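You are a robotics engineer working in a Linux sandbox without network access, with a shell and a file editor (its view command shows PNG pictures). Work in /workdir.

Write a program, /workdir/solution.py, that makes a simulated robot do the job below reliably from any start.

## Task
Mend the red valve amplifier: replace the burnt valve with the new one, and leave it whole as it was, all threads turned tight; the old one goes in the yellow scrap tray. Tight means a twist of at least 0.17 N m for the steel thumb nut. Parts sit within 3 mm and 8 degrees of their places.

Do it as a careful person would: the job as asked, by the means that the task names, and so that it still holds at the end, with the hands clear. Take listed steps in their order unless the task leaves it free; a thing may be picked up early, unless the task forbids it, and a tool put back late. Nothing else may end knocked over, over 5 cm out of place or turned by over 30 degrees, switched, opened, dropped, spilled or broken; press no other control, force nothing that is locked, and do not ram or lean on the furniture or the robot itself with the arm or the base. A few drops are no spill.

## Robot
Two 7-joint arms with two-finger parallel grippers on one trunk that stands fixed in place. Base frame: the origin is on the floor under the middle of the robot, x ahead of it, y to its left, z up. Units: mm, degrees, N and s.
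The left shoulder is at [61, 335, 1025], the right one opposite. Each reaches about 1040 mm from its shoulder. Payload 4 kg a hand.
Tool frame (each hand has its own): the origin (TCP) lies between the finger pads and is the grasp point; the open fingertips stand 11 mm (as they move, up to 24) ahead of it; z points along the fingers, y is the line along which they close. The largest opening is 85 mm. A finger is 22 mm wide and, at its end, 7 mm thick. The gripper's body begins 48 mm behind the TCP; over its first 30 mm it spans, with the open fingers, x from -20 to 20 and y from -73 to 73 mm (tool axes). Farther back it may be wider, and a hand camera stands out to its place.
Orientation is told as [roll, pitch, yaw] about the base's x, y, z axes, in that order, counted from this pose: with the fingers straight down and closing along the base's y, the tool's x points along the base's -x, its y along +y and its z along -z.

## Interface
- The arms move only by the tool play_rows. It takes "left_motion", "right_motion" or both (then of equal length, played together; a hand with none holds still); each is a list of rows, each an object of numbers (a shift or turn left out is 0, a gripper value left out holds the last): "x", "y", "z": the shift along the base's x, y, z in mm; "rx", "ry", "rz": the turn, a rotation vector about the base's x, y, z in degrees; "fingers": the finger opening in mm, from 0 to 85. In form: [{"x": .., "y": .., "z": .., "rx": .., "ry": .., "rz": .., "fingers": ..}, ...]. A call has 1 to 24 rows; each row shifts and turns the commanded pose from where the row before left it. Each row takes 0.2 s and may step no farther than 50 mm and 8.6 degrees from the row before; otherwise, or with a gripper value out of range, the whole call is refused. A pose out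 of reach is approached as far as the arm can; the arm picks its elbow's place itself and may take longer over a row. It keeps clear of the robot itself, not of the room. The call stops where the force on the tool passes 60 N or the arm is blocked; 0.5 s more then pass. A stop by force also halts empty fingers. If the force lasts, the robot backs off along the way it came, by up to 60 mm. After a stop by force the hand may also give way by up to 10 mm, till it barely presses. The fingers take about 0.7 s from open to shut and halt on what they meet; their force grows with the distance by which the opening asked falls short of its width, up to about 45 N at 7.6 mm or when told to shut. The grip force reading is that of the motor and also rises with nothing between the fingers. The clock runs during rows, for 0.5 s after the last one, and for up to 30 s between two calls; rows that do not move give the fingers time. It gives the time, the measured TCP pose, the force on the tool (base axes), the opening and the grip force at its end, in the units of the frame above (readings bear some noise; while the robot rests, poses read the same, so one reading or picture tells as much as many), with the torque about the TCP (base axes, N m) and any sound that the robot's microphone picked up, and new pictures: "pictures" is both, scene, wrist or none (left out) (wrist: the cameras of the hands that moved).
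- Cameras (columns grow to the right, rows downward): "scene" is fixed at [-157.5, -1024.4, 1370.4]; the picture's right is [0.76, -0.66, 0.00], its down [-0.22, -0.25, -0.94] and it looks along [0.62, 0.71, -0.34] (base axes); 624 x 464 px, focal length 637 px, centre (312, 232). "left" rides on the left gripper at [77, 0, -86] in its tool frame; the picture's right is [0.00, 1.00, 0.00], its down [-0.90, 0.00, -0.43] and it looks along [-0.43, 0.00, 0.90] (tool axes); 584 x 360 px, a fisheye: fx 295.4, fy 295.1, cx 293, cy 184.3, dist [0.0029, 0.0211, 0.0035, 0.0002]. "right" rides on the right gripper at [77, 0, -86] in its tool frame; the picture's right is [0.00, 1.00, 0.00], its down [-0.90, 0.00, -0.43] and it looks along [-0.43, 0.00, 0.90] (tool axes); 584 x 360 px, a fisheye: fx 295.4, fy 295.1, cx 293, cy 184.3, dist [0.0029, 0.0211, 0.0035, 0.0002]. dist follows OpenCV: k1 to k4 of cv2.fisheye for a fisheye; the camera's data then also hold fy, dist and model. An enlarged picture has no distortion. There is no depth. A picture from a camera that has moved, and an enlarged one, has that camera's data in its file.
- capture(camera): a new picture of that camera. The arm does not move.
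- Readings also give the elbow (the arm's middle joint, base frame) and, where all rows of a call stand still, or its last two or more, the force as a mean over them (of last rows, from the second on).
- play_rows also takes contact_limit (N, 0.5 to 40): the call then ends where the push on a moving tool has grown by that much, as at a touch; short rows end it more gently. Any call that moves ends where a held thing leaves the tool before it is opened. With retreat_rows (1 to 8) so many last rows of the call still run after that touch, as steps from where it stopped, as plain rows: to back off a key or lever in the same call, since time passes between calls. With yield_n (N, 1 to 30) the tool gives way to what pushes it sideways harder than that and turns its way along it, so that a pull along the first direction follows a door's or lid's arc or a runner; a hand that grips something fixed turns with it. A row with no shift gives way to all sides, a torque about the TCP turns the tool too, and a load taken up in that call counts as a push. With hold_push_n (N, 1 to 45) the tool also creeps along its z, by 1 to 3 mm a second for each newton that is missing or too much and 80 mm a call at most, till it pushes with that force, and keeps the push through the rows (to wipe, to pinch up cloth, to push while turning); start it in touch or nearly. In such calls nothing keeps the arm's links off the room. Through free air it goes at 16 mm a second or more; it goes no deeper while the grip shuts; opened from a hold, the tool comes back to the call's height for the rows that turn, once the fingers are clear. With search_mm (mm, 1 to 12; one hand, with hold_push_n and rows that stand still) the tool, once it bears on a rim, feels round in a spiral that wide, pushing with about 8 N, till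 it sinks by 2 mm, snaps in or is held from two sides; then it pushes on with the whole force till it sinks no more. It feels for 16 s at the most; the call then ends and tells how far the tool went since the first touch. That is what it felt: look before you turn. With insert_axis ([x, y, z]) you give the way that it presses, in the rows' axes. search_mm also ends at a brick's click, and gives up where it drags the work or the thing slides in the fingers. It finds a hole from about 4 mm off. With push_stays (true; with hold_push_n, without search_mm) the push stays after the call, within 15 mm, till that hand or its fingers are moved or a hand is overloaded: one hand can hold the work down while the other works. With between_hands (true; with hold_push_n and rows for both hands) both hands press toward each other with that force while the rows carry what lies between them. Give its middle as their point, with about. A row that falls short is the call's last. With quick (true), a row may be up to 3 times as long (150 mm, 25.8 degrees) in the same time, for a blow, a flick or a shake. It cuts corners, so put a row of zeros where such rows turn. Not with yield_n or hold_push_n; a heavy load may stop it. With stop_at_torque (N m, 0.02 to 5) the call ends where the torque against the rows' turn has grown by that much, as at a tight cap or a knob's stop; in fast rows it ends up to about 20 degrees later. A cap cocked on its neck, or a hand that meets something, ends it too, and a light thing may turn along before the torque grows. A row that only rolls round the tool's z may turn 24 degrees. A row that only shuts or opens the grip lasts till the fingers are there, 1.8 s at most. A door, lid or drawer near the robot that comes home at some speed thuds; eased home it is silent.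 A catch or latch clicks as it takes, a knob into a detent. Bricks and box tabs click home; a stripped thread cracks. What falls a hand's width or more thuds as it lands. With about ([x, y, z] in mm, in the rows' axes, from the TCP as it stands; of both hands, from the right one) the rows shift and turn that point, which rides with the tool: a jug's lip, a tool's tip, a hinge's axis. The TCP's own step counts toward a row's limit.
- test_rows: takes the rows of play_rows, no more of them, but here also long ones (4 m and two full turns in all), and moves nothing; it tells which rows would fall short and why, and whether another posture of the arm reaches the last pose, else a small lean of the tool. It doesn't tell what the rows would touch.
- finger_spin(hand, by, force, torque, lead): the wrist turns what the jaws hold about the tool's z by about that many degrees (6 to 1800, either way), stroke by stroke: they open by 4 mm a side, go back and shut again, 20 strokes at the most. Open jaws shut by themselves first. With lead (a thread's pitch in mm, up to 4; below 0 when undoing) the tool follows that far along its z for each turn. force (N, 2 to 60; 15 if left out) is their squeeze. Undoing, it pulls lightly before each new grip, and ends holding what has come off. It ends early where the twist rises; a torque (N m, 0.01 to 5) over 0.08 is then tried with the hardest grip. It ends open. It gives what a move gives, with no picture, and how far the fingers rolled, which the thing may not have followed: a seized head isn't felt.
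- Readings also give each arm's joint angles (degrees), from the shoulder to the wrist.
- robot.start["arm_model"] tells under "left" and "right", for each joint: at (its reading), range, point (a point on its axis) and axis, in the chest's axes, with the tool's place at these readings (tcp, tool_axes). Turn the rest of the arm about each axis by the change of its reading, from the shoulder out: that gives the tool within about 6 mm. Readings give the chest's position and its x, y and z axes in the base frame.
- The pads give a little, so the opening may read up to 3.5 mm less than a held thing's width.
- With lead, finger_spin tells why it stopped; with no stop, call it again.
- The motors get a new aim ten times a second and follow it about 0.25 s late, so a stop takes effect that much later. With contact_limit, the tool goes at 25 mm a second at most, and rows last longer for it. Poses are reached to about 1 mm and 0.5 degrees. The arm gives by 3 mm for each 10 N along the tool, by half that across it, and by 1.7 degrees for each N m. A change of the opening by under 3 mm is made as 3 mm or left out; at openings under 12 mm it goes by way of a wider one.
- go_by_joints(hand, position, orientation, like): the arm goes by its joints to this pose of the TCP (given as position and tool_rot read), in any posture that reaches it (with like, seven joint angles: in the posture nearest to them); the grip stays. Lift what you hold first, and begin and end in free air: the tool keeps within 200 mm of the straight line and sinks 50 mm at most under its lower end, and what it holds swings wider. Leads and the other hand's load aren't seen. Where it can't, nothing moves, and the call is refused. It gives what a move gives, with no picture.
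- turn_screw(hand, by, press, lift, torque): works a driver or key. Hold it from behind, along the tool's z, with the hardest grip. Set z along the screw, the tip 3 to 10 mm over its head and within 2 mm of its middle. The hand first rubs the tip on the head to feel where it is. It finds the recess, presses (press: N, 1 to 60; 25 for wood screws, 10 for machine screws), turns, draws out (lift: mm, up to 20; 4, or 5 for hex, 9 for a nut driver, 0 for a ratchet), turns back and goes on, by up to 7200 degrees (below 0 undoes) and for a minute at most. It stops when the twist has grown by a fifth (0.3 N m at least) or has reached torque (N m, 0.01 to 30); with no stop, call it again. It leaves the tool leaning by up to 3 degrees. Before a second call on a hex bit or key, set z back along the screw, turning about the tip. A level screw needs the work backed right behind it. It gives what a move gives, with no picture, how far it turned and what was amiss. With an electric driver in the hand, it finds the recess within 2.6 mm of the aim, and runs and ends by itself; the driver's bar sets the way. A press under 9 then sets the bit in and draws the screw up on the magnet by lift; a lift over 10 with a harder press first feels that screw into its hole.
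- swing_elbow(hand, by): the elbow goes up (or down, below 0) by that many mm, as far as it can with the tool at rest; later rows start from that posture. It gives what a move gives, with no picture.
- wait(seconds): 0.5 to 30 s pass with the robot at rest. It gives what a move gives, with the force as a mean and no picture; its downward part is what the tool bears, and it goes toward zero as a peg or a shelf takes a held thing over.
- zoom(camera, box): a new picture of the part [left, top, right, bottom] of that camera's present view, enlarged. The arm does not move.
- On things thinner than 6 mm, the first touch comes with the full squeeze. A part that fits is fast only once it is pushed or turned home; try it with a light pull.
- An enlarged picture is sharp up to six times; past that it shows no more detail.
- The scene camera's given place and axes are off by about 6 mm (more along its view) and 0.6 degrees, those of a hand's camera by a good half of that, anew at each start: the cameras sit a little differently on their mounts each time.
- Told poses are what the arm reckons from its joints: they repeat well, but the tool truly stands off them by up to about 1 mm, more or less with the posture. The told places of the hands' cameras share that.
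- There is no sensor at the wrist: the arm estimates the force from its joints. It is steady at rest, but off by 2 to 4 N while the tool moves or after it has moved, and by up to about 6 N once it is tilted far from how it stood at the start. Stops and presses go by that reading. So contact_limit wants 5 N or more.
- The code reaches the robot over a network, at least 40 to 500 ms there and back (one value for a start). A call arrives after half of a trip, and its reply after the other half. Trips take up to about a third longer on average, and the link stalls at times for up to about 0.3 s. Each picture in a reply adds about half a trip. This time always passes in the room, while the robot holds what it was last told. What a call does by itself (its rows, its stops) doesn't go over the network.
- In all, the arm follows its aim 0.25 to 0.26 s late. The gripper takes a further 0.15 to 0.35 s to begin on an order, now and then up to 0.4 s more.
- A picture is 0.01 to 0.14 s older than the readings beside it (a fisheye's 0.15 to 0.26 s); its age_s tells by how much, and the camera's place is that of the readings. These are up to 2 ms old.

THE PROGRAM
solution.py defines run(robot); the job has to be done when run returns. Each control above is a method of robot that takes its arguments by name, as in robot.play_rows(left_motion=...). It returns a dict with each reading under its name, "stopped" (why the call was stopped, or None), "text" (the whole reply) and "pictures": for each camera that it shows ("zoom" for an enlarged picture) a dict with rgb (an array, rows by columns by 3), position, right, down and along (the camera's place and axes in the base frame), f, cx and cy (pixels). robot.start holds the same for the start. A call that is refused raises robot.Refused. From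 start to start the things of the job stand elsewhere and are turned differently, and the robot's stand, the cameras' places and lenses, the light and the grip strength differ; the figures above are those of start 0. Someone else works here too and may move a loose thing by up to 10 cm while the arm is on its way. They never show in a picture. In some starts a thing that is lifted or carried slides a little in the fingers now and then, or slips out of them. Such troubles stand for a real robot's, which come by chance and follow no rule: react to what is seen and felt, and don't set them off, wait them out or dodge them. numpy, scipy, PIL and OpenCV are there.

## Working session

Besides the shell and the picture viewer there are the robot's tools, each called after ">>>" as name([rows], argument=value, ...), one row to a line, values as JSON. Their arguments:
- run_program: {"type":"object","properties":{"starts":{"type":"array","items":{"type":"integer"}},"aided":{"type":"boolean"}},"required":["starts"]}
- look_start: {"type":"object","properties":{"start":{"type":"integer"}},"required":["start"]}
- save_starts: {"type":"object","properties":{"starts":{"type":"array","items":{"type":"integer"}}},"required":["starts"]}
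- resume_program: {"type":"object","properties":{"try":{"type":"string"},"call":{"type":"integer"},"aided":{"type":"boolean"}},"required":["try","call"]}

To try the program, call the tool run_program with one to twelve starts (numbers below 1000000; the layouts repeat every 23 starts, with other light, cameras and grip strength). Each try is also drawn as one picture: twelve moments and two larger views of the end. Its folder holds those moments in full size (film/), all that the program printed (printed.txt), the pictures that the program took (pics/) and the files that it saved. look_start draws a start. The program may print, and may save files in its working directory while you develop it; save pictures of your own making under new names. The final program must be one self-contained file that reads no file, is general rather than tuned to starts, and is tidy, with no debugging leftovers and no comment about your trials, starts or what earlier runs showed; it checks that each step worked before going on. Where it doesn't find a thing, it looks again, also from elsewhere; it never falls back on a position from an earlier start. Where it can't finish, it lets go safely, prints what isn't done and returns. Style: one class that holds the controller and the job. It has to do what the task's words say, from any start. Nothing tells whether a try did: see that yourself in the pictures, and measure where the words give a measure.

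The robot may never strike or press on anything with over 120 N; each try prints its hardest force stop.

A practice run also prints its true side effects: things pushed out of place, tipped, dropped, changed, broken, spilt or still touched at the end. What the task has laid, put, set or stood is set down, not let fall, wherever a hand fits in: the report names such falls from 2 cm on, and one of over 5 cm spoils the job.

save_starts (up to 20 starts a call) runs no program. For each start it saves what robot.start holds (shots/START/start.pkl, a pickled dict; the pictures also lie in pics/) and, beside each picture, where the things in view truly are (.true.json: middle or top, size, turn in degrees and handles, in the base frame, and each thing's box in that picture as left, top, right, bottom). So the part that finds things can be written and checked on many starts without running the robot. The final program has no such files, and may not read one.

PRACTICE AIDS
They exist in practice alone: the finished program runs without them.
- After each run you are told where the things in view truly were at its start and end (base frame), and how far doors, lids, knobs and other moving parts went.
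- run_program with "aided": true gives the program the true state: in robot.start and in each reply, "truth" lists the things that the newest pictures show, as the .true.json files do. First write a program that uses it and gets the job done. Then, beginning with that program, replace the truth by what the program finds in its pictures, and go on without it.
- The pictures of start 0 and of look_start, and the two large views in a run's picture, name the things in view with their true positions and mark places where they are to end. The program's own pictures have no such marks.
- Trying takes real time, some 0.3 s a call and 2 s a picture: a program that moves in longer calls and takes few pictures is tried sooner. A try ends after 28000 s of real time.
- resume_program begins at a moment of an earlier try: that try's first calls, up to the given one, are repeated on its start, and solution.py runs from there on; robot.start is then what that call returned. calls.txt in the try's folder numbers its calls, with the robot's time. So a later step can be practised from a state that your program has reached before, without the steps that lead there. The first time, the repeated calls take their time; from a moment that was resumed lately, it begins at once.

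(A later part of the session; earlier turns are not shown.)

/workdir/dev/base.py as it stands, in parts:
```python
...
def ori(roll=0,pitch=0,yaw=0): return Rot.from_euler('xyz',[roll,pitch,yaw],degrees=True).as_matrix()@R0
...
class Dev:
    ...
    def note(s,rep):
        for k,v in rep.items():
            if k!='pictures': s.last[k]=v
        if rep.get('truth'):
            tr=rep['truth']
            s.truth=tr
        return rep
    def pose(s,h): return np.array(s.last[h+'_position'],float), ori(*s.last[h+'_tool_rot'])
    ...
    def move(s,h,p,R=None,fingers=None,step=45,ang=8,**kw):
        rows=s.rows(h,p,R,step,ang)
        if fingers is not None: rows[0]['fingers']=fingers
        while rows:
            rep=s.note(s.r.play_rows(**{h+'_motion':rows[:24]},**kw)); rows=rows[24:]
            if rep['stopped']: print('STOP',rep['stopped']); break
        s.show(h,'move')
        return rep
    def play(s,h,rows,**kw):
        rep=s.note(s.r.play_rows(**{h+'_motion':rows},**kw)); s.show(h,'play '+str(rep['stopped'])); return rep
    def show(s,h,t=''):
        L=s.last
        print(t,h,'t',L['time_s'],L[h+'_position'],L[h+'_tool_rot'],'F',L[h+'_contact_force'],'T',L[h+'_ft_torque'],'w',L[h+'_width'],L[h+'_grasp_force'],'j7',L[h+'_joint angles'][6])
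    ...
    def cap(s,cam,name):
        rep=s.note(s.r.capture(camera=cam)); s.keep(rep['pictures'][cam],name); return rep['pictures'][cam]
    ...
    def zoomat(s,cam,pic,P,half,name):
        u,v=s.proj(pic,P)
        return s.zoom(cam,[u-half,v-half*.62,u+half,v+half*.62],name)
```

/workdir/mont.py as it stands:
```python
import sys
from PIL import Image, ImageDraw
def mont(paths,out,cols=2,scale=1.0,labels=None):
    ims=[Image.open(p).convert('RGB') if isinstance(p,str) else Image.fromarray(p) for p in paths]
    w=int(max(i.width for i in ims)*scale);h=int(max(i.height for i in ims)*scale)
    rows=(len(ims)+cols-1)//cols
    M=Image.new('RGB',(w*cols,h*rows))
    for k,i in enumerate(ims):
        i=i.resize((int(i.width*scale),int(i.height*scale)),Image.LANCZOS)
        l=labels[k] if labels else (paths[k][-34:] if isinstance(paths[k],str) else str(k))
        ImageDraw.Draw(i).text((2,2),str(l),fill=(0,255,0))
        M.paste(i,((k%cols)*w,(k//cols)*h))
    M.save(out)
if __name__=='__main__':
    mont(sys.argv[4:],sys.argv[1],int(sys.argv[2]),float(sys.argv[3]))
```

View /tmp/m.png

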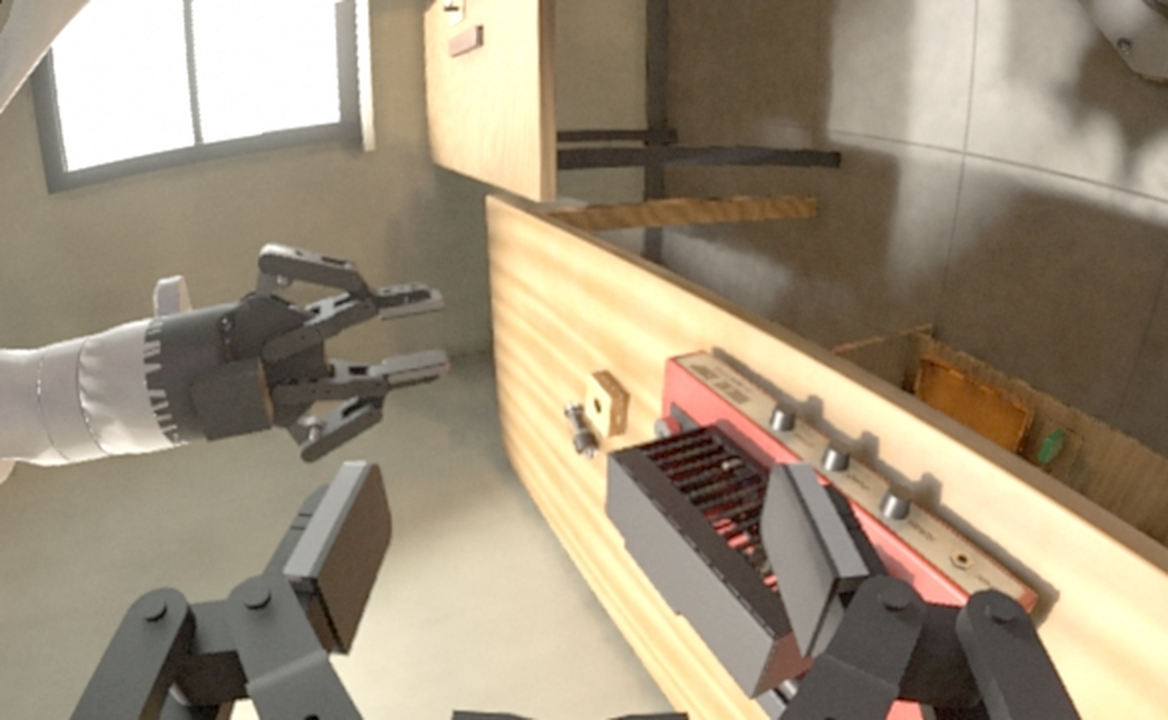

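```bash
cd /workdir && python3 - <<'E'
import pickle,json
for s in range(23):
    st=pickle.load(open(f'shots/{s}/start.pkl','rb'))
    p=st['pictures']['right']
    print(s,st['left_joint angles'],st['right_joint angles'],st['left_tool_rot'],p['f'],p['cx'],p['cy'],p['rgb'].shape, st['pictures']['scene']['f'])
E
cat >> dev/base.py <<'E'
def brief(rep):
    skip=('text','truth','pictures','chest position','chest axes')
    return {k:v for k,v in rep.items() if k not in skip and not k.startswith(('left_','right_'))}
def thing(rep,name):
    return [t for t in rep['truth'] if name in t['name']]
E
cat > dev/e3.py <<'E'
def run(robot):
    d=Dev(robot)
    d.move('left',[450,200,1000],ori(-45,-20,0))
    d.move('right',[616,-149,950],ori(0,0,-92),fingers=40)
    d.move('right',[616,-149,828],ori(0,0,-92),contact_limit=10)
    p=d.cap('scene','a');d.zoomat('scene',p,[616,-149,860],70,'az')
    for by in (-20,-40,-60,-90):
        rep=d.note(robot.finger_spin(hand='right',by=by,lead=-1,torque=0.6)); d.show('right','spin'); print(brief(rep))
        rep=robot.capture(camera='scene'); print(thing(rep,'nut'))
E
cat dev/base.py dev/e3.py > solution.py
```

```text
0 [9.2, 20.5, -29.7, 77.6, 10.1, 84.5, 141.7] [-30.0, 19.2, -68.9, 84.9, 17.9, 88.0, 141.4] [0.0, 0.0, 0.1] 295.4 293.0 184.3 (360, 584, 3) 637.4
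1 [-30.0, 25.9, -62.1, 80.7, 22.8, 86.8, 149.2] [-16.3, 18.0, -52.5, 87.2, 14.3, 82.0, 143.1] [0.1, 0.0, 0.0] 295.4 293.0 184.3 (360, 584, 3) 637.4
2 [-12.9, 10.7, -38.7, 87.7, 6.7, 84.0, 154.0] [-9.3, 15.7, -44.0, 78.6, 10.8, 90.0, 146.4] [0.0, 0.0, 0.0] 295.4 293.0 184.3 (360, 584, 3) 633.0
3 [27.5, 6.6, -8.3, 77.0, 1.0, 96.5, 144.4] [-30.2, 15.5, -65.1, 78.7, 14.0, 94.5, 147.0] [0.0, 0.0, 0.0] 295.4 293.0 184.3 (360, 584, 3) 637.4
4 [8.4, 16.2, -24.8, 75.1, 6.7, 90.2, 147.7] [-1.1, 15.3, -34.7, 74.0, 8.7, 93.2, 147.8] [0.0, 0.0, 0.0] 295.4 293.0 184.3 (360, 584, 3) 545.2
5 [24.3, 6.2, -11.5, 80.3, 1.2, 93.6, 144.3] [-27.8, 15.5, -62.8, 79.5, 13.8, 93.0, 146.6] [0.0, 0.0, 0.0] 295.4 293.0 184.3 (360, 584, 3) 637.4
6 [0.4, 19.1, -36.7, 84.0, 11.5, 80.6, 142.6] [-15.6, 18.1, -52.3, 86.2, 14.3, 82.6, 142.8] [0.0, 0.0, 0.0] 295.4 293.0 184.3 (360, 584, 3) 415.0
7 [-0.6, 14.6, -31.5, 84.5, 7.6, 83.0, 149.0] [-20.8, 18.7, -58.1, 87.7, 16.0, 82.3, 142.0] [0.0, 0.0, 0.0] 295.4 293.0 184.3 (360, 584, 3) 564.7
8 [15.1, 19.8, -22.5, 69.6, 7.5, 91.9, 143.9] [-44.4, 19.0, -82.2, 85.4, 18.9, 91.7, 143.2] [0.0, 0.0, 0.0] 295.4 293.0 184.3 (360, 584, 3) 591.5
9 [-24.3, 25.1, -70.1, 87.9, 23.7, 83.6, 133.3] [-0.4, 20.3, -40.1, 80.7, 13.0, 83.6, 140.6] [0.0, 0.0, -0.1] 295.4 293.0 184.3 (360, 584, 3) 613.4
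10 [37.6, 30.5, -4.3, 47.0, 2.2, 102.6, 139.2] [19.6, 17.9, 56.5, 78.7, -14.8, 91.0, -144.7] [0.0, 0.0, 0.0] 295.4 293.0 184.3 (360, 584, 3) 637.4
11 [-27.2, 17.8, -64.0, 85.8, 16.0, 86.2, 143.1] [-35.3, 20.3, -76.1, 83.7, 19.7, 91.2, 140.4] [0.0, -0.1, 0.1] 295.4 293.0 184.3 (360, 584, 3) 575.8
12 [0.6, 13.7, -29.6, 80.7, 6.7, 87.4, 150.2] [-35.1, 28.6, -69.9, 83.2, 26.8, 86.4, 146.0] [0.0, 0.0, 0.1] 295.4 293.0 184.3 (360, 584, 3) 637.4
13 [37.2, 8.6, 0.7, 77.9, -0.1, 93.4, 143.4] [-39.7, 30.3, -78.8, 80.2, 29.6, 92.8, 144.3] [-0.1, -0.1, 0.1] 295.4 293.0 184.3 (360, 584, 3) 637.4
14 [3.0, 19.9, -35.4, 81.2, 11.4, 82.4, 141.8] [-38.1, 34.6, -82.7, 81.7, 34.4, 92.7, 138.9] [-0.1, -0.1, -0.1] 295.4 293.0 184.3 (360, 584, 3) 474.8
15 [-7.6, 12.7, -37.1, 81.5, 7.6, 88.3, 151.0] [-24.3, 19.2, -64.3, 81.6, 17.2, 89.8, 141.2] [0.0, 0.0, 0.0] 295.4 293.0 184.3 (360, 584, 3) 637.4
16 [42.7, 12.8, 3.6, 72.8, -0.8, 94.5, 140.7] [-50.5, 21.4, -89.2, 89.9, 21.4, 89.7, 141.2] [0.0, 0.0, 0.0] 295.4 293.0 184.3 (360, 584, 3) 637.4
17 [32.3, 8.4, -4.9, 76.7, 0.7, 94.9, 142.9] [-37.8, 26.8, -86.0, 87.6, 26.7, 90.3, 132.5] [0.0, 0.0, 0.0] 295.4 293.0 184.3 (360, 584, 3) 593.3
18 [45.9, 28.1, -12.0, 51.8, 5.6, 100.5, 124.5] [-18.2, 8.1, 21.0, 95.1, -2.9, 77.3, -140.4] [-0.2, 0.0, 0.1] 295.4 293.0 184.3 (360, 584, 3) 637.4
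19 [-6.2, 7.2, -27.0, 82.2, 3.3, 91.4, 159.4] [5.5, 17.3, -30.6, 70.7, 8.7, 94.2, 145.7] [0.0, 0.0, 0.1] 295.4 293.0 184.3 (360, 584, 3) 577.9
20 [26.8, 7.8, -10.6, 78.5, 1.5, 93.8, 142.8] [-39.7, 20.6, -81.4, 82.1, 20.5, 94.3, 140.5] [0.0, 0.0, 0.0] 295.4 293.0 184.3 (360, 584, 3) 597.2
21 [3.7, 18.2, -33.3, 76.3, 9.9, 88.4, 144.1] [-12.1, 16.4, -47.4, 81.5, 12.0, 87.2, 145.3] [0.0, 0.0, 0.0] 295.4 293.0 184.3 (360, 584, 3) 637.4
22 [-5.2, 14.8, -38.1, 78.3, 9.1, 90.0, 148.1] [-9.1, 19.3, -48.4, 81.3, 14.3, 85.6, 141.2] [0.0, 0.0, 0.0] 295.4 293.0 184.3 (360, 584, 3) 637.4
```

>>> run_program(starts=[0], aided=true)

```text
start 0: the program ran to its end; ended at 60 s after 13 calls; force stops 0; side effects: amp guard is still touched; picture: runs/005_start0/film.png
truly, at the start (base frame, mm): red valve amplifier middle [650.0, -24.0, 799.0], turned -92.0 degrees; black valve guard middle [620.0, -23.0, 840.0], turned -92.0 degrees; small valve middle [622.0, 37.0, 828.0], turned -92.0 degrees; small valve middle [621.0, -3.0, 828.0], turned -92.0 degrees; new valve middle [769.0, -408.0, 766.0], turned -32.0 degrees; steel thumb nut middle [625.0, 103.0, 807.0], turned -92.0 degrees; steel thumb nut middle [616.0, -149.0, 807.0], turned -92.0 degrees; burnt valve middle [619.0, -69.0, 837.0], turned -92.0 degrees; yellow scrap tray top [930.0, 194.0, 754.0], turned -111.0 degrees; blue cloth middle [718.0, 260.0, 771.0], its own corners [[605.0, 240.0, 751.0], [709.0, 260.0, 751.0], [843.0, 333.0, 752.0], [680.0, 218.0, 754.0]], 18% lying open
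truly, at the end (base frame, mm): red valve amplifier middle [650.0, -24.0, 799.0], turned -92.0 degrees; black valve guard middle [620.0, -23.0, 840.0], turned -92.0 degrees; small valve middle [622.0, 37.0, 828.0], turned -92.0 degrees; small valve middle [621.0, -3.0, 828.0], turned -92.0 degrees; new valve middle [769.0, -408.0, 766.0], turned -32.0 degrees; steel thumb nut middle [625.0, 103.0, 807.0], turned -92.0 degrees; steel thumb nut middle [616.0, -149.0, 807.0], turned -67.0 degrees; burnt valve middle [619.0, -69.0, 837.0], turned -92.0 degrees; yellow scrap tray top [930.0, 194.0, 754.0], turned -111.0 degrees; wooden valve holder middle [699.0, -344.0, 762.0], turned -97.0 degrees; blue cloth middle [718.0, 260.0, 771.0], its own corners [[605.0, 240.0, 751.0], [709.0, 260.0, 751.0], [843.0, 333.0, 752.0], [680.0, 218.0, 754.0]], 18% lying open
move left t 2.5 [449.2, 200.1, 1000.5] [-45.1, -20.0, 0.0] F [0.4, 0.3, -0.8] T [-0.13, 0.03, -0.23] w 85.2 0.0 j7 175.5
move right t 5.8 [615.8, -148.7, 949.6] [-0.1, -0.2, -91.9] F [-0.3, 1.8, -1.2] T [-0.26, -0.15, -0.03] w 39.5 0.1 j7 56.2
move right t 11.4 [616.4, -149.2, 828.2] [0.2, 0.1, -91.8] F [0.2, 2.6, 0.9] T [-0.39, -0.16, 0.07] w 39.5 0.0 j7 53.2
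spin right t 17.7 [616.3, -149.3, 828.3] [0.3, 0.2, -71.9] F [1.1, 0.8, 0.8] T [0.02, 0.19, 0.13] w 37.5 0.2 j7 70.6
{'stopped': None, 'time_s': 17.7, 'fingers rolled': -20.0, 'strokes': 1}
[{'name': 'steel thumb nut', 'centre': [625.0, 103.0, 807.0], 'size': [25.0, 25.0, 16.0], 'yaw': -92.0, 'tilt': 0, 'foot_top_z': [799.0, 815.0]}, {'name': 'steel thumb nut', 'centre': [616.0, -149.0, 807.0], 'size': [25.0, 25.0, 16.0], 'yaw': -72.0, 'tilt': 0, 'foot_top_z': [799.0, 815.0]}]
spin right t 32.4 [616.2, -152.1, 828.3] [-0.2, 1.7, -50.9] F [1.6, -2.4, -0.5] T [0.04, 0.0, 0.01] w 36.8 0.0 j7 90.9
{'stopped': 'the twist at the wrist rose to the torque asked for', 'time_s': 32.4, 'fingers rolled': -20.0, 'strokes': 2}
[{'name': 'steel thumb nut', 'centre': [625.0, 103.0, 807.0], 'size': [25.0, 25.0, 16.0], 'yaw': -92.0, 'tilt': 0, 'foot_top_z': [799.0, 815.0]}, {'name': 'steel thumb nut', 'centre': [616.0, -149.0, 807.0], 'size': [25.0, 25.0, 16.0], 'yaw': -73.0, 'tilt': 0, 'foot_top_z': [799.0, 815.0]}]
spin right t 46.2 [617.2, -152.9, 828.9] [-0.2, 2.8, -48.5] F [2.0, -3.9, -0.1] T [0.19, 0.19, -0.12] w 34.8 0.1 j7 94.2
{'stopped': 'the twist at the wrist rose to the torque asked for', 'time_s': 46.2, 'fingers rolled': -1.0, 'strokes': 2}
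[{'name': 'steel thumb nut', 'centre': [625.0, 103.0, 807.0], 'size': [25.0, 25.0, 16.0], 'yaw': -92.0, 'tilt': 0, 'foot_top_z': [799.0, 815.0]}, {'name': 'steel thumb nut', 'centre': [616.0, -149.0, 807.0], 'size': [25.0, 25.0, 16.0], 'yaw': -71.0, 'tilt': 0, 'foot_top_z': [799.0, 815.0]}]
spin right t 59.4 [619.2, -154.0, 829.5] [0.1, 4.6, -44.5] F [-0.2, 0.9, -0.5] T [-0.4, -0.04, -0.08] w 34.8 0.0 j7 99.6
{'stopped': 'the twist at the wrist rose to the torque asked for', 'time_s': 59.4, 'fingers rolled': -1.0, 'strokes': 2}
[{'name': 'steel thumb nut', 'centre': [625.0, 103.0, 807.0], 'size': [25.0, 25.0, 16.0], 'yaw': -92.0, 'tilt': 0, 'foot_top_z': [799.0, 815.0]}, {'name': 'steel thumb nut', 'centre': [616.0, -149.0, 807.0], 'size': [25.0, 25.0, 16.0], 'yaw': -67.0, 'tilt': 0, 'foot_top_z': [799.0, 815.0]}]
```

```bash
cd /workdir && cat > dev/e4.py <<'E'
def run(robot):
    d=Dev(robot)
    d.move('right',[616,-149,950],ori(0,0,-92),fingers=36)
    for k in range(3): d.play('right',[{}])
    for k in range(4): d.play('right',[{'x':0.3}])
    for k in range(3): d.move('right',[616,-149,950],ori(0,0,-92))
    d.move('right',[616,-149,828],ori(0,0,-92-27))
    d.move('right',[616,-149,828],ori(0,0,-92-27))
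    for k in range(40):
        d.play('right',[{'fingers':0}]+[{'rz':18,'z':0.05}]*3+[{}])
        if k%4==3:
            d.play('right',[{'z':4},{},{}])
            f=d.last['right_contact_force'][2]
            rep=robot.capture(camera='scene'); print(k,thing(rep,'nut')[1])
            if d.last['right_position'][2]>828+k*.15+3: break
            d.play('right',[{'z':-4}])
        d.play('right',[{'fingers':33}]+[{'rz':-18}]*3)
E
cat dev/base.py dev/e4.py > solution.py
```

```text
(no output)
```

>>> run_program(starts=[0], aided=true)

```text
start 0: the program ran to its end; ended at 115 s after 66 calls; force stops 0; side effects: amp nut1 is still touched; picture: runs/006_start0/film.png
truly, at the start (base frame, mm): red valve amplifier middle [650.0, -24.0, 799.0], turned -92.0 degrees; black valve guard middle [620.0, -23.0, 840.0], turned -92.0 degrees; small valve middle [622.0, 37.0, 828.0], turned -92.0 degrees; small valve middle [621.0, -3.0, 828.0], turned -92.0 degrees; new valve middle [769.0, -408.0, 766.0], turned -32.0 degrees; steel thumb nut middle [625.0, 103.0, 807.0], turned -92.0 degrees; steel thumb nut middle [616.0, -149.0, 807.0], turned -92.0 degrees; burnt valve middle [619.0, -69.0, 837.0], turned -92.0 degrees; yellow scrap tray top [930.0, 194.0, 754.0], turned -111.0 degrees; blue cloth middle [718.0, 260.0, 771.0], its own corners [[605.0, 240.0, 751.0], [709.0, 260.0, 751.0], [843.0, 333.0, 752.0], [680.0, 218.0, 754.0]], 18% lying open
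truly, at the end (base frame, mm): red valve amplifier middle [650.0, -24.0, 799.0], turned -92.0 degrees; black valve guard middle [620.0, -23.0, 840.0], turned -92.0 degrees; small valve middle [622.0, 37.0, 828.0], turned -92.0 degrees; small valve middle [621.0, -3.0, 828.0], turned -92.0 degrees; new valve middle [769.0, -408.0, 766.0], turned -32.0 degrees; steel thumb nut middle [625.0, 103.0, 807.0], turned -92.0 degrees; steel thumb nut middle [616.0, -149.0, 809.0], turned 93.0 degrees; burnt valve middle [619.0, -69.0, 837.0], turned -92.0 degrees; yellow scrap tray top [930.0, 194.0, 754.0], turned -111.0 degrees; wooden valve holder middle [699.0, -344.0, 762.0], turned -97.0 degrees; blue cloth middle [718.0, 260.0, 771.0], its own corners [[605.0, 240.0, 751.0], [709.0, 260.0, 751.0], [843.0, 333.0, 752.0], [680.0, 218.0, 754.0]], 18% lying open
33, -0.19] w 23.2 44.3 j7 63.7
play None right t 82.2 [616.5, -148.8, 832.5] [-0.2, 0.0, -119.1] F [2.4, 0.8, 0.5] T [-0.16, 0.23, -0.11] w 33.2 0.0 j7 30.0
play None right t 84.4 [616.0, -149.1, 832.2] [0.1, -0.3, -64.6] F [-0.7, 1.4, 0.2] T [-0.01, -0.33, -0.17] w 23.2 45.0 j7 63.7
play None right t 86.6 [616.6, -148.8, 832.6] [-0.2, 0.0, -119.0] F [-0.4, 2.3, -0.5] T [-0.14, -0.21, -0.04] w 33.2 0.1 j7 30.1
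play None right t 89.0 [616.1, -149.2, 832.4] [0.0, -0.3, -64.8] F [0.9, -0.4, 0.5] T [-0.12, -0.16, -0.19] w 23.2 44.5 j7 63.7
play None right t 90.9 [616.7, -148.9, 832.9] [-0.1, 0.3, -119.0] F [0.7, 2.5, -1.3] T [-0.36, 0.02, -0.3] w 33.2 0.0 j7 30.1
play None right t 93.1 [616.2, -149.3, 832.8] [0.1, -0.3, -64.7] F [1.0, 1.1, -0.8] T [-0.42, -0.18, 0.12] w 23.2 44.9 j7 63.8
play None right t 94.5 [616.2, -149.3, 832.8] [0.0, -0.2, -64.8] F [4.3, 1.4, -7.5] T [-0.4, -0.2, 0.12] w 23.2 44.4 j7 63.8
15 {'name': 'steel thumb nut', 'centre': [616.0, -149.0, 809.0], 'size': [25.0, 25.0, 16.0], 'yaw': -86.0, 'tilt': 0, 'foot_top_z': [801.0, 817.0]}
play None right t 95.8 [616.2, -149.3, 832.8] [0.1, -0.2, -64.8] F [3.3, 0.2, -1.0] T [-0.39, -0.12, 0.11] w 23.2 44.8 j7 63.9
play None right t 97.8 [616.7, -149.1, 832.7] [-0.2, 0.2, -119.1] F [0.2, 0.4, -1.9] T [-0.11, -0.02, 0.11] w 33.2 0.1 j7 30.4
play None right t 99.9 [616.2, -149.4, 833.0] [0.0, -0.1, -65.0] F [4.2, -0.5, 0.5] T [0.01, 0.04, -0.26] w 23.2 44.7 j7 63.9
play None right t 102.2 [616.5, -148.6, 833.7] [0.2, 0.1, -119.0] F [-0.8, -0.5, 1.3] T [0.08, -0.22, -0.04] w 33.2 0.1 j7 30.4
play None right t 104.4 [616.1, -149.2, 832.7] [0.1, -0.3, -64.9] F [-1.1, -0.7, 0.6] T [-0.23, -0.37, -0.11] w 23.2 44.7 j7 63.7
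play None right t 106.6 [615.8, -148.6, 833.5] [0.0, -0.1, -119.1] F [-0.8, 1.8, -0.8] T [-0.29, -0.16, -0.09] w 33.2 0.1 j7 29.7
play None right t 108.8 [616.4, -149.7, 833.3] [-0.1, -0.1, -64.9] F [0.6, 0.1, -0.3] T [-0.38, -0.04, -0.01] w 23.2 44.8 j7 64.2
play None right t 110.5 [616.3, -148.8, 833.8] [0.1, 0.1, -119.2] F [0.7, 1.0, -0.3] T [-0.27, -0.19, -0.03] w 33.2 0.0 j7 29.8
play None right t 112.9 [616.2, -149.3, 834.1] [0.0, -0.1, -64.9] F [0.7, -0.4, 0.4] T [-0.12, -0.03, -0.08] w 23.2 44.9 j7 64.2
play None right t 114.3 [616.2, -149.3, 834.1] [-0.1, -0.1, -64.9] F [3.9, 0.3, -6.6] T [-0.09, -0.06, -0.09] w 23.2 45.0 j7 64.2
19 {'name': 'steel thumb nut', 'centre': [616.0, -149.0, 809.0], 'size': [25.0, 25.0, 16.0], 'yaw': 93.0, 'tilt': 0, 'foot_top_z': [801.0, 817.0]}
```

```bash
cd /workdir && head -32 runs/006_start0/printed.txt | sed 's/play None right//' | cut -c1-170; grep -n "^[0-9]" runs/006_start0/printed.txt
```

```text
move right t 3.1 [616.1, -147.9, 950.0] [-0.1, -0.2, -91.8] F [0.7, 1.2, 0.9] T [-0.22, -0.13, 0.07] w 36.5 0.1 j7 56.2
 t 4.0 [616.6, -148.4, 949.5] [0.0, 0.1, -91.8] F [-0.1, 1.0, 0.0] T [-0.2, -0.18, 0.06] w 36.5 0.1 j7 56.3
 t 4.9 [616.4, -148.9, 949.8] [0.0, 0.1, -91.8] F [-0.1, 1.0, -0.1] T [-0.2, -0.18, 0.05] w 36.5 0.2 j7 56.3
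 t 5.8 [616.3, -148.9, 949.8] [0.0, 0.1, -91.8] F [-0.1, 0.8, -0.1] T [-0.18, -0.18, 0.05] w 36.5 0.0 j7 56.3
 t 6.8 [616.3, -148.9, 949.8] [0.0, 0.1, -91.8] F [-0.2, 0.8, -0.1] T [-0.17, -0.19, 0.06] w 36.5 0.1 j7 56.3
 t 7.7 [616.3, -148.9, 949.8] [0.0, 0.1, -91.8] F [-0.2, 0.9, -0.2] T [-0.19, -0.2, 0.06] w 36.5 0.1 j7 56.3
 t 8.7 [617.5, -149.6, 949.8] [0.0, 0.1, -91.8] F [0.5, 1.7, 1.1] T [-0.28, -0.02, -0.02] w 36.5 0.1 j7 56.5
 t 9.6 [617.4, -149.6, 949.7] [0.0, 0.1, -91.8] F [0.3, 1.6, 1.0] T [-0.27, -0.04, -0.02] w 36.5 0.0 j7 56.5
move right t 10.5 [616.2, -148.3, 950.5] [0.0, 0.1, -92.3] F [0.3, 1.3, -0.9] T [-0.18, -0.02, -0.09] w 36.5 0.0 j7 55.9
move right t 11.5 [616.2, -148.3, 949.6] [0.0, 0.1, -91.8] F [-0.3, 2.4, -1.3] T [-0.32, -0.07, -0.06] w 36.5 0.1 j7 56.3
move right t 12.5 [616.0, -150.2, 950.0] [0.1, -0.4, -92.3] F [-0.3, 0.6, 0.0] T [-0.16, -0.01, -0.01] w 36.5 0.0 j7 55.8
move right t 14.2 [615.8, -148.8, 828.1] [0.0, 0.1, -119.0] F [0.8, 3.0, 0.7] T [-0.51, -0.19, 0.03] w 36.5 0.0 j7 29.6
move right t 15.1 [615.7, -149.0, 827.8] [-0.1, 0.1, -118.9] F [1.6, 2.2, 1.1] T [-0.37, -0.04, 0.06] w 36.5 0.1 j7 29.7
 t 17.5 [615.9, -149.2, 828.0] [0.2, -0.5, -64.9] F [1.6, -1.2, -1.5] T [-0.03, -0.44, -0.09] w 23.2 44.6 j7 62.5
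 t 19.6 [616.7, -148.8, 828.4] [-0.3, 0.0, -119.0] F [-0.3, 1.9, -1.2] T [-0.4, -0.19, -0.09] w 33.2 0.0 j7 29.3
 t 22.0 [616.5, -149.7, 828.2] [0.0, -0.1, -64.9] F [2.7, 0.0, 0.5] T [-0.22, 0.01, -0.26] w 23.2 44.3 j7 63.2
 t 24.0 [616.6, -149.0, 828.6] [0.2, 0.2, -119.0] F [4.0, 0.5, 0.1] T [0.05, 0.47, -0.31] w 33.2 0.0 j7 29.0
 t 26.4 [616.4, -149.3, 828.7] [0.1, -0.6, -64.8] F [1.8, -1.5, 1.3] T [-0.17, -0.33, -0.09] w 23.2 44.9 j7 62.9
 t 28.6 [616.5, -148.7, 828.9] [0.1, -0.2, -119.1] F [-1.6, 1.0, -1.2] T [-0.03, -0.37, -0.08] w 33.2 0.1 j7 28.7
 t 30.9 [616.3, -149.3, 829.0] [0.1, -0.5, -65.0] F [3.3, -0.3, 1.0] T [-0.22, -0.23, 0.01] w 23.2 44.6 j7 62.8
 t 32.3 [616.4, -149.4, 829.1] [0.1, -0.4, -64.9] F [4.9, 0.6, -5.3] T [-0.19, -0.26, 0.03] w 23.2 44.8 j7 62.9
3 {'name': 'steel thumb nut', 'centre': [616.0, -149.0, 807.0], 'size': [25.0, 25.0, 16.0], 'yaw': 94.0, 'tilt': 0, 'foot_top_z': [799.0, 815.0]}
 t 33.6 [616.4, -149.4, 829.1] [0.1, -0.3, -64.9] F [3.4, -0.3, 1.2] T [-0.17, -0.18, 0.02] w 23.2 45.1 j7 63.0
 t 35.7 [616.2, -148.2, 829.6] [0.0, -0.1, -118.9] F [-0.3, 1.5, 1.2] T [-0.28, 0.0, -0.14] w 33.2 0.1 j7 29.0
 t 38.1 [616.1, -149.3, 829.5] [0.3, -0.5, -65.1] F [2.8, 0.1, -0.4] T [-0.24, -0.36, 0.05] w 23.2 45.1 j7 62.6
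 t 40.1 [616.7, -148.7, 830.2] [-0.2, -0.1, -119.0] F [-0.1, 0.4, -1.0] T [-0.04, -0.18, -0.2] w 33.2 0.1 j7 29.3
 t 42.5 [616.2, -149.5, 829.0] [0.1, -0.5, -64.9] F [2.2, 0.9, -1.1] T [-0.31, -0.38, -0.11] w 23.2 44.4 j7 62.9
 t 44.5 [616.4, -148.6, 830.3] [-0.1, -0.1, -119.1] F [-0.1, 0.2, -0.2] T [-0.11, -0.27, -0.04] w 33.2 0.1 j7 29.3
 t 46.9 [616.5, -149.8, 829.3] [-0.2, -0.2, -65.0] F [1.0, -0.6, 0.4] T [-0.31, -0.11, 0.0] w 23.2 44.5 j7 63.4
 t 49.1 [616.1, -149.1, 830.8] [0.0, 0.1, -119.1] F [-2.1, -0.2, -0.2] T [0.36, -0.25, -0.02] w 33.2 0.1 j7 29.2
 t 51.5 [615.8, -149.0, 830.7] [0.2, -0.2, -65.0] F [0.2, 0.4, 2.2] T [-0.14, -0.09, -0.11] w 23.2 44.9 j7 63.0
 t 52.8 [615.8, -149.0, 830.7] [0.2, -0.1, -65.1] F [1.9, 2.2, -8.7] T [-0.19, 0.01, -0.16] w 23.2 44.8 j7 63.1
22:3 {'name': 'steel thumb nut', 'centre': [616.0, -149.0, 807.0], 'size': [25.0, 25.0, 16.0], 'yaw': 94.0, 'tilt': 0, 'foot_top_z': [799.0, 815.0]}
33:7 {'name': 'steel thumb nut', 'centre': [616.0, -149.0, 808.0], 'size': [25.0, 25.0, 16.0], 'yaw': -88.0, 'tilt': 0, 'foot_top_z': [800.0, 816.0]}
44:11 {'name': 'steel thumb nut', 'centre': [616.0, -149.0, 808.0], 'size': [25.0, 25.0, 16.0], 'yaw': 93.0, 'tilt': 0, 'foot_top_z': [800.0, 816.0]}
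55:15 {'name': 'steel thumb nut', 'centre': [616.0, -149.0, 809.0], 'size': [25.0, 25.0, 16.0], 'yaw': -86.0, 'tilt': 0, 'foot_top_z': [801.0, 817.0]}
66:19 {'name': 'steel thumb nut', 'centre': [616.0, -149.0, 809.0], 'size': [25.0, 25.0, 16.0], 'yaw': 93.0, 'tilt': 0, 'foot_top_z': [801.0, 817.0]}
```

```bash
cd /workdir && cat > dev/e5.py <<'E'
def run(robot):
    d=Dev(robot)
    d.show=lambda *a:None
    d.play('right',[{'z':-4}])
    d.play('right',[{'fingers':33}])
    z=830
    for k in range(60):
        d.move('right',[616.2,-149.1,z],ori(0,0,-92-31))
        d.play('right',[{'fingers':0}]+[{'rz':15.5,'z':0.03}]*4+[{}])
        z+=0.1
        z0=d.last['right_position'][2]
        if k%2==1:
            d.play('right',[{'z':4},{},{}])
            f=d.last['right_contact_force'][2]
            rep=robot.capture(camera='scene'); t=thing(rep,'nut')[1]; print(k,t['centre'],t['yaw'],z0,d.last['right_position'][2],f,d.last['right_width'])
            if d.last['right_position'][2]>z0+2.5: break
            d.play('right',[{'z':-4}])
        d.play('right',[{'fingers':33}])
    for k in range(4):
        d.play('right',[{'z':4},{},{}]); Dev.show(d,'right')
    d.move('right',[616,-149,950],ori(0,0,-92))
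    p=d.cap('right','a'); d.zoomat('right',p,[616,-149,950-22],60,'az')
    d.move('right',[616,-149,950],ori(0,0,0))
    p=d.cap('right','b'); d.zoomat('right',p,[616,-149,805],40,'bz')
E
cat dev/base.py dev/e5.py > solution.py
```

```text
(no output)
```

>>> resume_program(try="006_start0", call=66, aided=true)

```text
start 0: the program ran to its end; ended at 297 s after 109 calls; force stops 0; side effects: amp nut1 is still touched; picture: runs/007_start0/film.png
truly, at the start (base frame, mm): red valve amplifier middle [650.0, -24.0, 799.0], turned -92.0 degrees; black valve guard middle [620.0, -23.0, 840.0], turned -92.0 degrees; small valve middle [622.0, 37.0, 828.0], turned -92.0 degrees; small valve middle [621.0, -3.0, 828.0], turned -92.0 degrees; new valve middle [769.0, -408.0, 766.0], turned -32.0 degrees; steel thumb nut middle [625.0, 103.0, 807.0], turned -92.0 degrees; steel thumb nut middle [616.0, -149.0, 807.0], turned -92.0 degrees; burnt valve middle [619.0, -69.0, 837.0], turned -92.0 degrees; yellow scrap tray top [930.0, 194.0, 754.0], turned -111.0 degrees; blue cloth middle [718.0, 260.0, 771.0], its own corners [[605.0, 240.0, 751.0], [709.0, 260.0, 751.0], [843.0, 333.0, 752.0], [680.0, 218.0, 754.0]], 18% lying open
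truly, at the end (base frame, mm): red valve amplifier middle [650.0, -24.0, 799.0], turned -92.0 degrees; black valve guard middle [620.0, -23.0, 840.0], turned -92.0 degrees; small valve middle [622.0, 37.0, 828.0], turned -92.0 degrees; small valve middle [621.0, -3.0, 828.0], turned -92.0 degrees; new valve middle [769.0, -408.0, 766.0], turned -32.0 degrees; steel thumb nut middle [625.0, 103.0, 807.0], turned -92.0 degrees; steel thumb nut middle [617.0, -149.0, 929.0], turned 42.0 degrees; burnt valve middle [619.0, -69.0, 837.0], turned -92.0 degrees; yellow scrap tray top [930.0, 194.0, 754.0], turned -111.0 degrees; wooden valve holder middle [699.0, -344.0, 762.0], turned -97.0 degrees; blue cloth middle [718.0, 260.0, 771.0], its own corners [[605.0, 240.0, 751.0], [709.0, 260.0, 751.0], [843.0, 333.0, 752.0], [680.0, 218.0, 754.0]], 18% lying open
1 [616.0, -149.0, 809.0] -143.0 830.4 830.4 -8.3 24.8
3 [616.0, -149.0, 810.0] -21.0 830.4 830.4 -9.5 24.8
5 [616.0, -149.0, 810.0] 98.0 831.0 831.0 -8.5 23.2
7 [616.0, -149.0, 810.0] -138.0 831.3 831.3 -7.7 24.5
9 [616.0, -149.0, 810.0] -20.0 831.0 831.0 -8.3 24.8
11 [616.0, -149.0, 811.0] 98.0 831.5 831.5 -9.9 23.2
13 [616.0, -149.0, 811.0] -137.0 830.5 830.6 -12.7 24.5
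15 [616.0, -149.0, 811.0] -20.0 831.9 831.9 -6.9 24.8
17 [616.0, -149.0, 811.0] 98.0 831.7 831.8 -5.9 23.2
19 [616.0, -149.0, 812.0] -138.0 831.7 831.7 -9.8 24.5
21 [616.0, -149.0, 816.0] -19.0 832.4 836.5 -2.1 24.8
 right t 286.9 [615.9, -148.8, 840.4] [0.2, 0.0, -61.2] F [-0.9, 0.6, -0.6] T [-0.11, -0.27, -0.2] w 24.8 44.4 j7 57.9
 right t 288.2 [615.7, -148.9, 844.3] [0.2, 0.0, -61.2] F [1.2, 2.6, -3.2] T [-0.37, 0.05, -0.27] w 24.8 44.9 j7 58.0
 right t 289.6 [615.7, -148.7, 848.2] [0.2, 0.0, -61.2] F [0.2, 1.8, -2.3] T [-0.21, -0.12, -0.22] w 24.8 44.7 j7 58.1
 right t 290.9 [615.6, -149.0, 852.7] [0.2, 0.0, -61.2] F [-0.1, 1.5, -2.9] T [-0.17, -0.11, -0.23] w 24.8 44.4 j7 58.2
```

```bash
cd /workdir && cat > v.py <<'E'
import sys,pickle,numpy as np
from mont import mont
def g(a,gam):
    return (255*(a/255.)**gam).astype(np.uint8)
run=sys.argv[1]; cols=int(sys.argv[2]); sc=float(sys.argv[3]); gam=float(sys.argv[4])
import glob
d=glob.glob(f'runs/{run}*')[0]
ims=[g(pickle.load(open(f'{d}/{n}.pkl','rb'))['pic']['rgb'],gam) for n in sys.argv[5:]]
mont(ims,'/tmp/m.png',cols,sc,sys.argv[5:])
E
python3 v.py 007 3 .8 .6 a az bz
```

```text
(no output)
```

View /tmp/m.png

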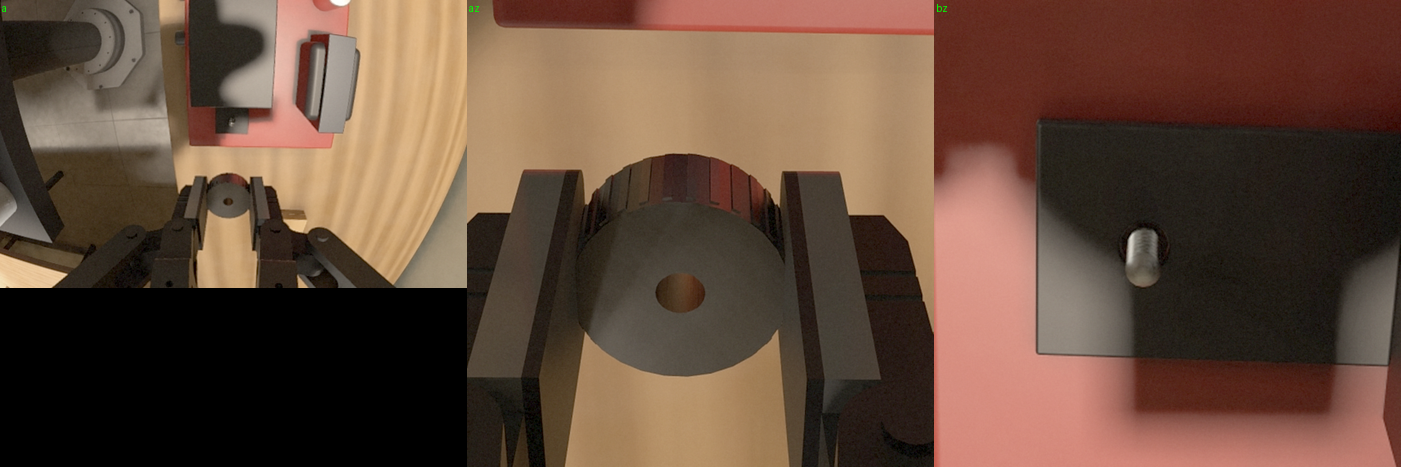

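```bash
cd /workdir && tail -3 runs/007_start0/calls.txt; cat >> dev/base.py <<'E'
class Dev2(Dev):
    def __init__(s,robot):
        super().__init__(robot); s.cmd={h:s.pose(h) for h in('left','right')}; s.quiet=False
    def show(s,h,t=''):
        if not s.quiet: Dev.show(s,h,t)
    def rows(s,h,p,R=None,step=45,ang=8):
        p0,Rc=s.cmd[h]
        d=np.array(p,float)-p0
        rv=np.zeros(3) if R is None else Rot.from_matrix(R@Rc.T).as_rotvec(degrees=True)
        n=max(1,int(np.ceil(max(np.linalg.norm(d)/step,np.linalg.norm(rv)/ang))))
        return [dict(zip(('x','y','z','rx','ry','rz'),map(float,np.r_[d,rv]/n))) for _ in range(n)]
    def play(s,h,rows,**kw):
        rep=s.note(s.r.play_rows(**{h+'_motion':rows},**kw))
        p,R=s.cmd[h]
        for r in rows:
            p=p+[r.get(k,0) for k in 'xyz']; R=Rot.from_rotvec([r.get(k,0) for k in('rx','ry','rz')],degrees=True).as_matrix()@R
        pm,Rm=s.pose(h)
        if rep['stopped'] or 'hold_push_n' in kw: p,R=pm,Rm
        s.cmd[h]=(p,R)
        s.show(h,'play %s %s e%s'%(rep['stopped'],{k:v for k,v in brief(rep).items() if k not in('stopped','time_s')},np.round(pm-p,1))); return rep
    def move(s,h,p,R=None,fingers=None,step=45,ang=8,**kw):
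        rows=s.rows(h,p,R,step,ang)
        if fingers is not None: rows[0]['fingers']=fingers
        while rows:
            rep=s.play(h,rows[:24],**kw); rows=rows[24:]
            if rep['stopped']: break
        return rep
    def sync(s,h): s.cmd[h]=s.pose(h)
    def true(s,name,cam='scene'):
        rep=s.r.capture(camera=cam); return [(t['centre'],t['yaw'],t['tilt']) for t in thing(rep,name)]
E
cat > dev/e6.py <<'E'
def run(robot):
    d=Dev2(robot)
    d.move('right',[616,-149,850],ori(0,0,-92-31))
    d.move('right',[616,-149,825],step=3,contact_limit=6)
    print(d.true('nut')[1])
    d.quiet=True
    z=d.last['right_position'][2]
    for k in range(44):
        rep=d.play('right',[{'rz':-0.0}]) if k==0 else None
        if k==0:
            d.play('right',[{'rz':15.5}]*4)
        d.play('right',[{'fingers':0}]+[{'rz':-15.5,'z':-0.03}]*4+[{},{}])
        z-=0.12
        L=d.last
        print(k,L['right_position'],L['right_tool_rot'][2],L['right_contact_force'],L['right_ft_torque'][2],L['right_width'],d.true('nut')[1] if k%3==0 or k>33 else '',brief(L))
        d.play('right',[{'fingers':33}])
        d.move('right',[616,-149,z],ori(0,0,-92+31))
E
cat dev/base.py dev/e6.py > solution.py
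```

```text
173 296.3 s play_rows
174 296.5 s capture
175 296.9 s zoom
```

>>> resume_program(try="007_start0", call=175, aided=true)

```text
start 0: the program ran to its end; ended at 605 s after 159 calls; force stops 0; side effects: none; picture: runs/008_start0/film.png
truly, at the start (base frame, mm): red valve amplifier middle [650.0, -24.0, 799.0], turned -92.0 degrees; black valve guard middle [620.0, -23.0, 840.0], turned -92.0 degrees; small valve middle [622.0, 37.0, 828.0], turned -92.0 degrees; small valve middle [621.0, -3.0, 828.0], turned -92.0 degrees; new valve middle [769.0, -408.0, 766.0], turned -32.0 degrees; steel thumb nut middle [625.0, 103.0, 807.0], turned -92.0 degrees; steel thumb nut middle [616.0, -149.0, 807.0], turned -92.0 degrees; burnt valve middle [619.0, -69.0, 837.0], turned -92.0 degrees; yellow scrap tray top [930.0, 194.0, 754.0], turned -111.0 degrees; blue cloth middle [718.0, 260.0, 771.0], its own corners [[605.0, 240.0, 751.0], [709.0, 260.0, 751.0], [843.0, 333.0, 752.0], [680.0, 218.0, 754.0]], 18% lying open
truly, at the end (base frame, mm): red valve amplifier middle [650.0, -24.0, 799.0], turned -92.0 degrees; black valve guard middle [620.0, -23.0, 840.0], turned -92.0 degrees; small valve middle [622.0, 37.0, 828.0], turned -92.0 degrees; small valve middle [621.0, -3.0, 828.0], turned -92.0 degrees; new valve middle [769.0, -408.0, 766.0], turned -32.0 degrees; steel thumb nut middle [625.0, 103.0, 807.0], turned -92.0 degrees; steel thumb nut middle [616.0, -149.0, 807.0], turned -144.0 degrees; burnt valve middle [619.0, -69.0, 837.0], turned -92.0 degrees; yellow scrap tray top [930.0, 194.0, 754.0], turned -111.0 degrees; wooden valve holder middle [699.0, -344.0, 762.0], turned -97.0 degrees; blue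 cloth middle [718.0, 260.0, 771.0], its own corners [[605.0, 240.0, 751.0], [709.0, 260.0, 751.0], [843.0, 333.0, 752.0], [680.0, 218.0, 754.0]], 18% lying open
1, 223.0]], 'axis': [[0.0, 0.0, 1.0], [0.5001, 0.866, 0.0], [-0.2847, 0.1644, -0.9444], [-0.5832, 0.7522, 0.3067], [-0.783, -0.6211, 0.0343], [-0.6215, 0.7834, 0.0003], [-0.0001, -0.0005, 1.0]], 'slides': [False, False, False, False, False, False, False], 'tcp': [412.4, -204.1, 81.0], 'tool_axes': [[-1.0, 0.0029, -0.0001], [0.0029, 1.0, 0.0006], [0.0001, 0.0005, -1.0]]}}, "right joints allow a turn about the tool's z of": [250.0, -90.0], 'stopped in row 8 (right hand)': "the force on the tool changed by as much as was asked; the commanded pose now lies on the row's line, as far along as the tool got"}
43 [616.7, -149.5, 832.2] -122.7 [5.1, 0.6, -1.8] 0.14 23.2 ([616.0, -149.0, 807.0], -143.0, 0) {'stopped': None, 'time_s': 600.8, '7.15 times; it has an f, cx and cy of its own': '', 'arm_model': {'left': {'at': [9.18, 20.55, -29.66, 77.56, 10.06, 84.54, 141.71], 'range': [[-175.0, 175.0], [-126.0, 126.0], [-175.0, 175.0], [2.0, 145.0], [-175.0, 175.0], [-117.0, 117.0], [-175.0, 175.0]], 'point': [[60.0, 330.0, -128.4], [60.9, 335.3, 0.0], [134.8, 329.8, 197.0], [203.9, 313.0, 395.1], [363.1, 179.7, 376.2], [445.8, 114.3, 366.0], [445.6, 114.3, 198.5]], 'axis': [[0.0, 0.0, -1.0], [0.1595, 0.9872, 0.0], [0.3465, -0.056, 0.9364], [0.596, 0.784, -0.1737], [0.782, -0.6158, -0.0961], [0.6187, 0.7856, 0.0002], [-0.0005, 0.0007, -1.0]], 'slides': [False, False, False, False, False, False, False], 'tcp': [445.5, 114.4, 56.5], 'tool_axes': [[-1.0, -0.0011, 0.0005], [-0.0011, 1.0, 0.0007], [-0.0005, 0.0007, -1.0]]}, 'right': {'at': [-30.01, 19.19, -68.92, 84.93, 17.85, 88.01, 141.41], 'range': [[-175.0, 175.0], [-126.0, 126.0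], [-175.0, 175.0], [2.0, 145.0], [-175.0, 175.0], [-117.0, 117.0], [-175.0, 175.0]], 'point': [[60.0, -330.0, -128.4], [57.3, -334.7, 0.0], [114.0, -374.8, 198.7], [170.2, -404.6, 399.3], [329.7, -270.3, 394.1], [412.5, -204.4, 390.5], [412.4, -204.1, 223.0]], 'axis': [[0.0, 0.0, 1.0], [0.5001, 0.866, 0.0], [-0.2847, 0.1644, -0.9444], [-0.5832, 0.7522, 0.3067], [-0.783, -0.6211, 0.0343], [-0.6215, 0.7834, 0.0003], [-0.0001, -0.0005, 1.0]], 'slides': [False, False, False, False, False, False, False], 'tcp': [412.4, -204.1, 81.0], 'tool_axes': [[-1.0, 0.0029, -0.0001], [0.0029, 1.0, 0.0006], [0.0001, 0.0005, -1.0]]}}, "right joints allow a turn about the tool's z of": [250.0, -90.0], 'stopped in row 8 (right hand)': "the force on the tool changed by as much as was asked; the commanded pose now lies on the row's line, as far along as the tool got"}
```

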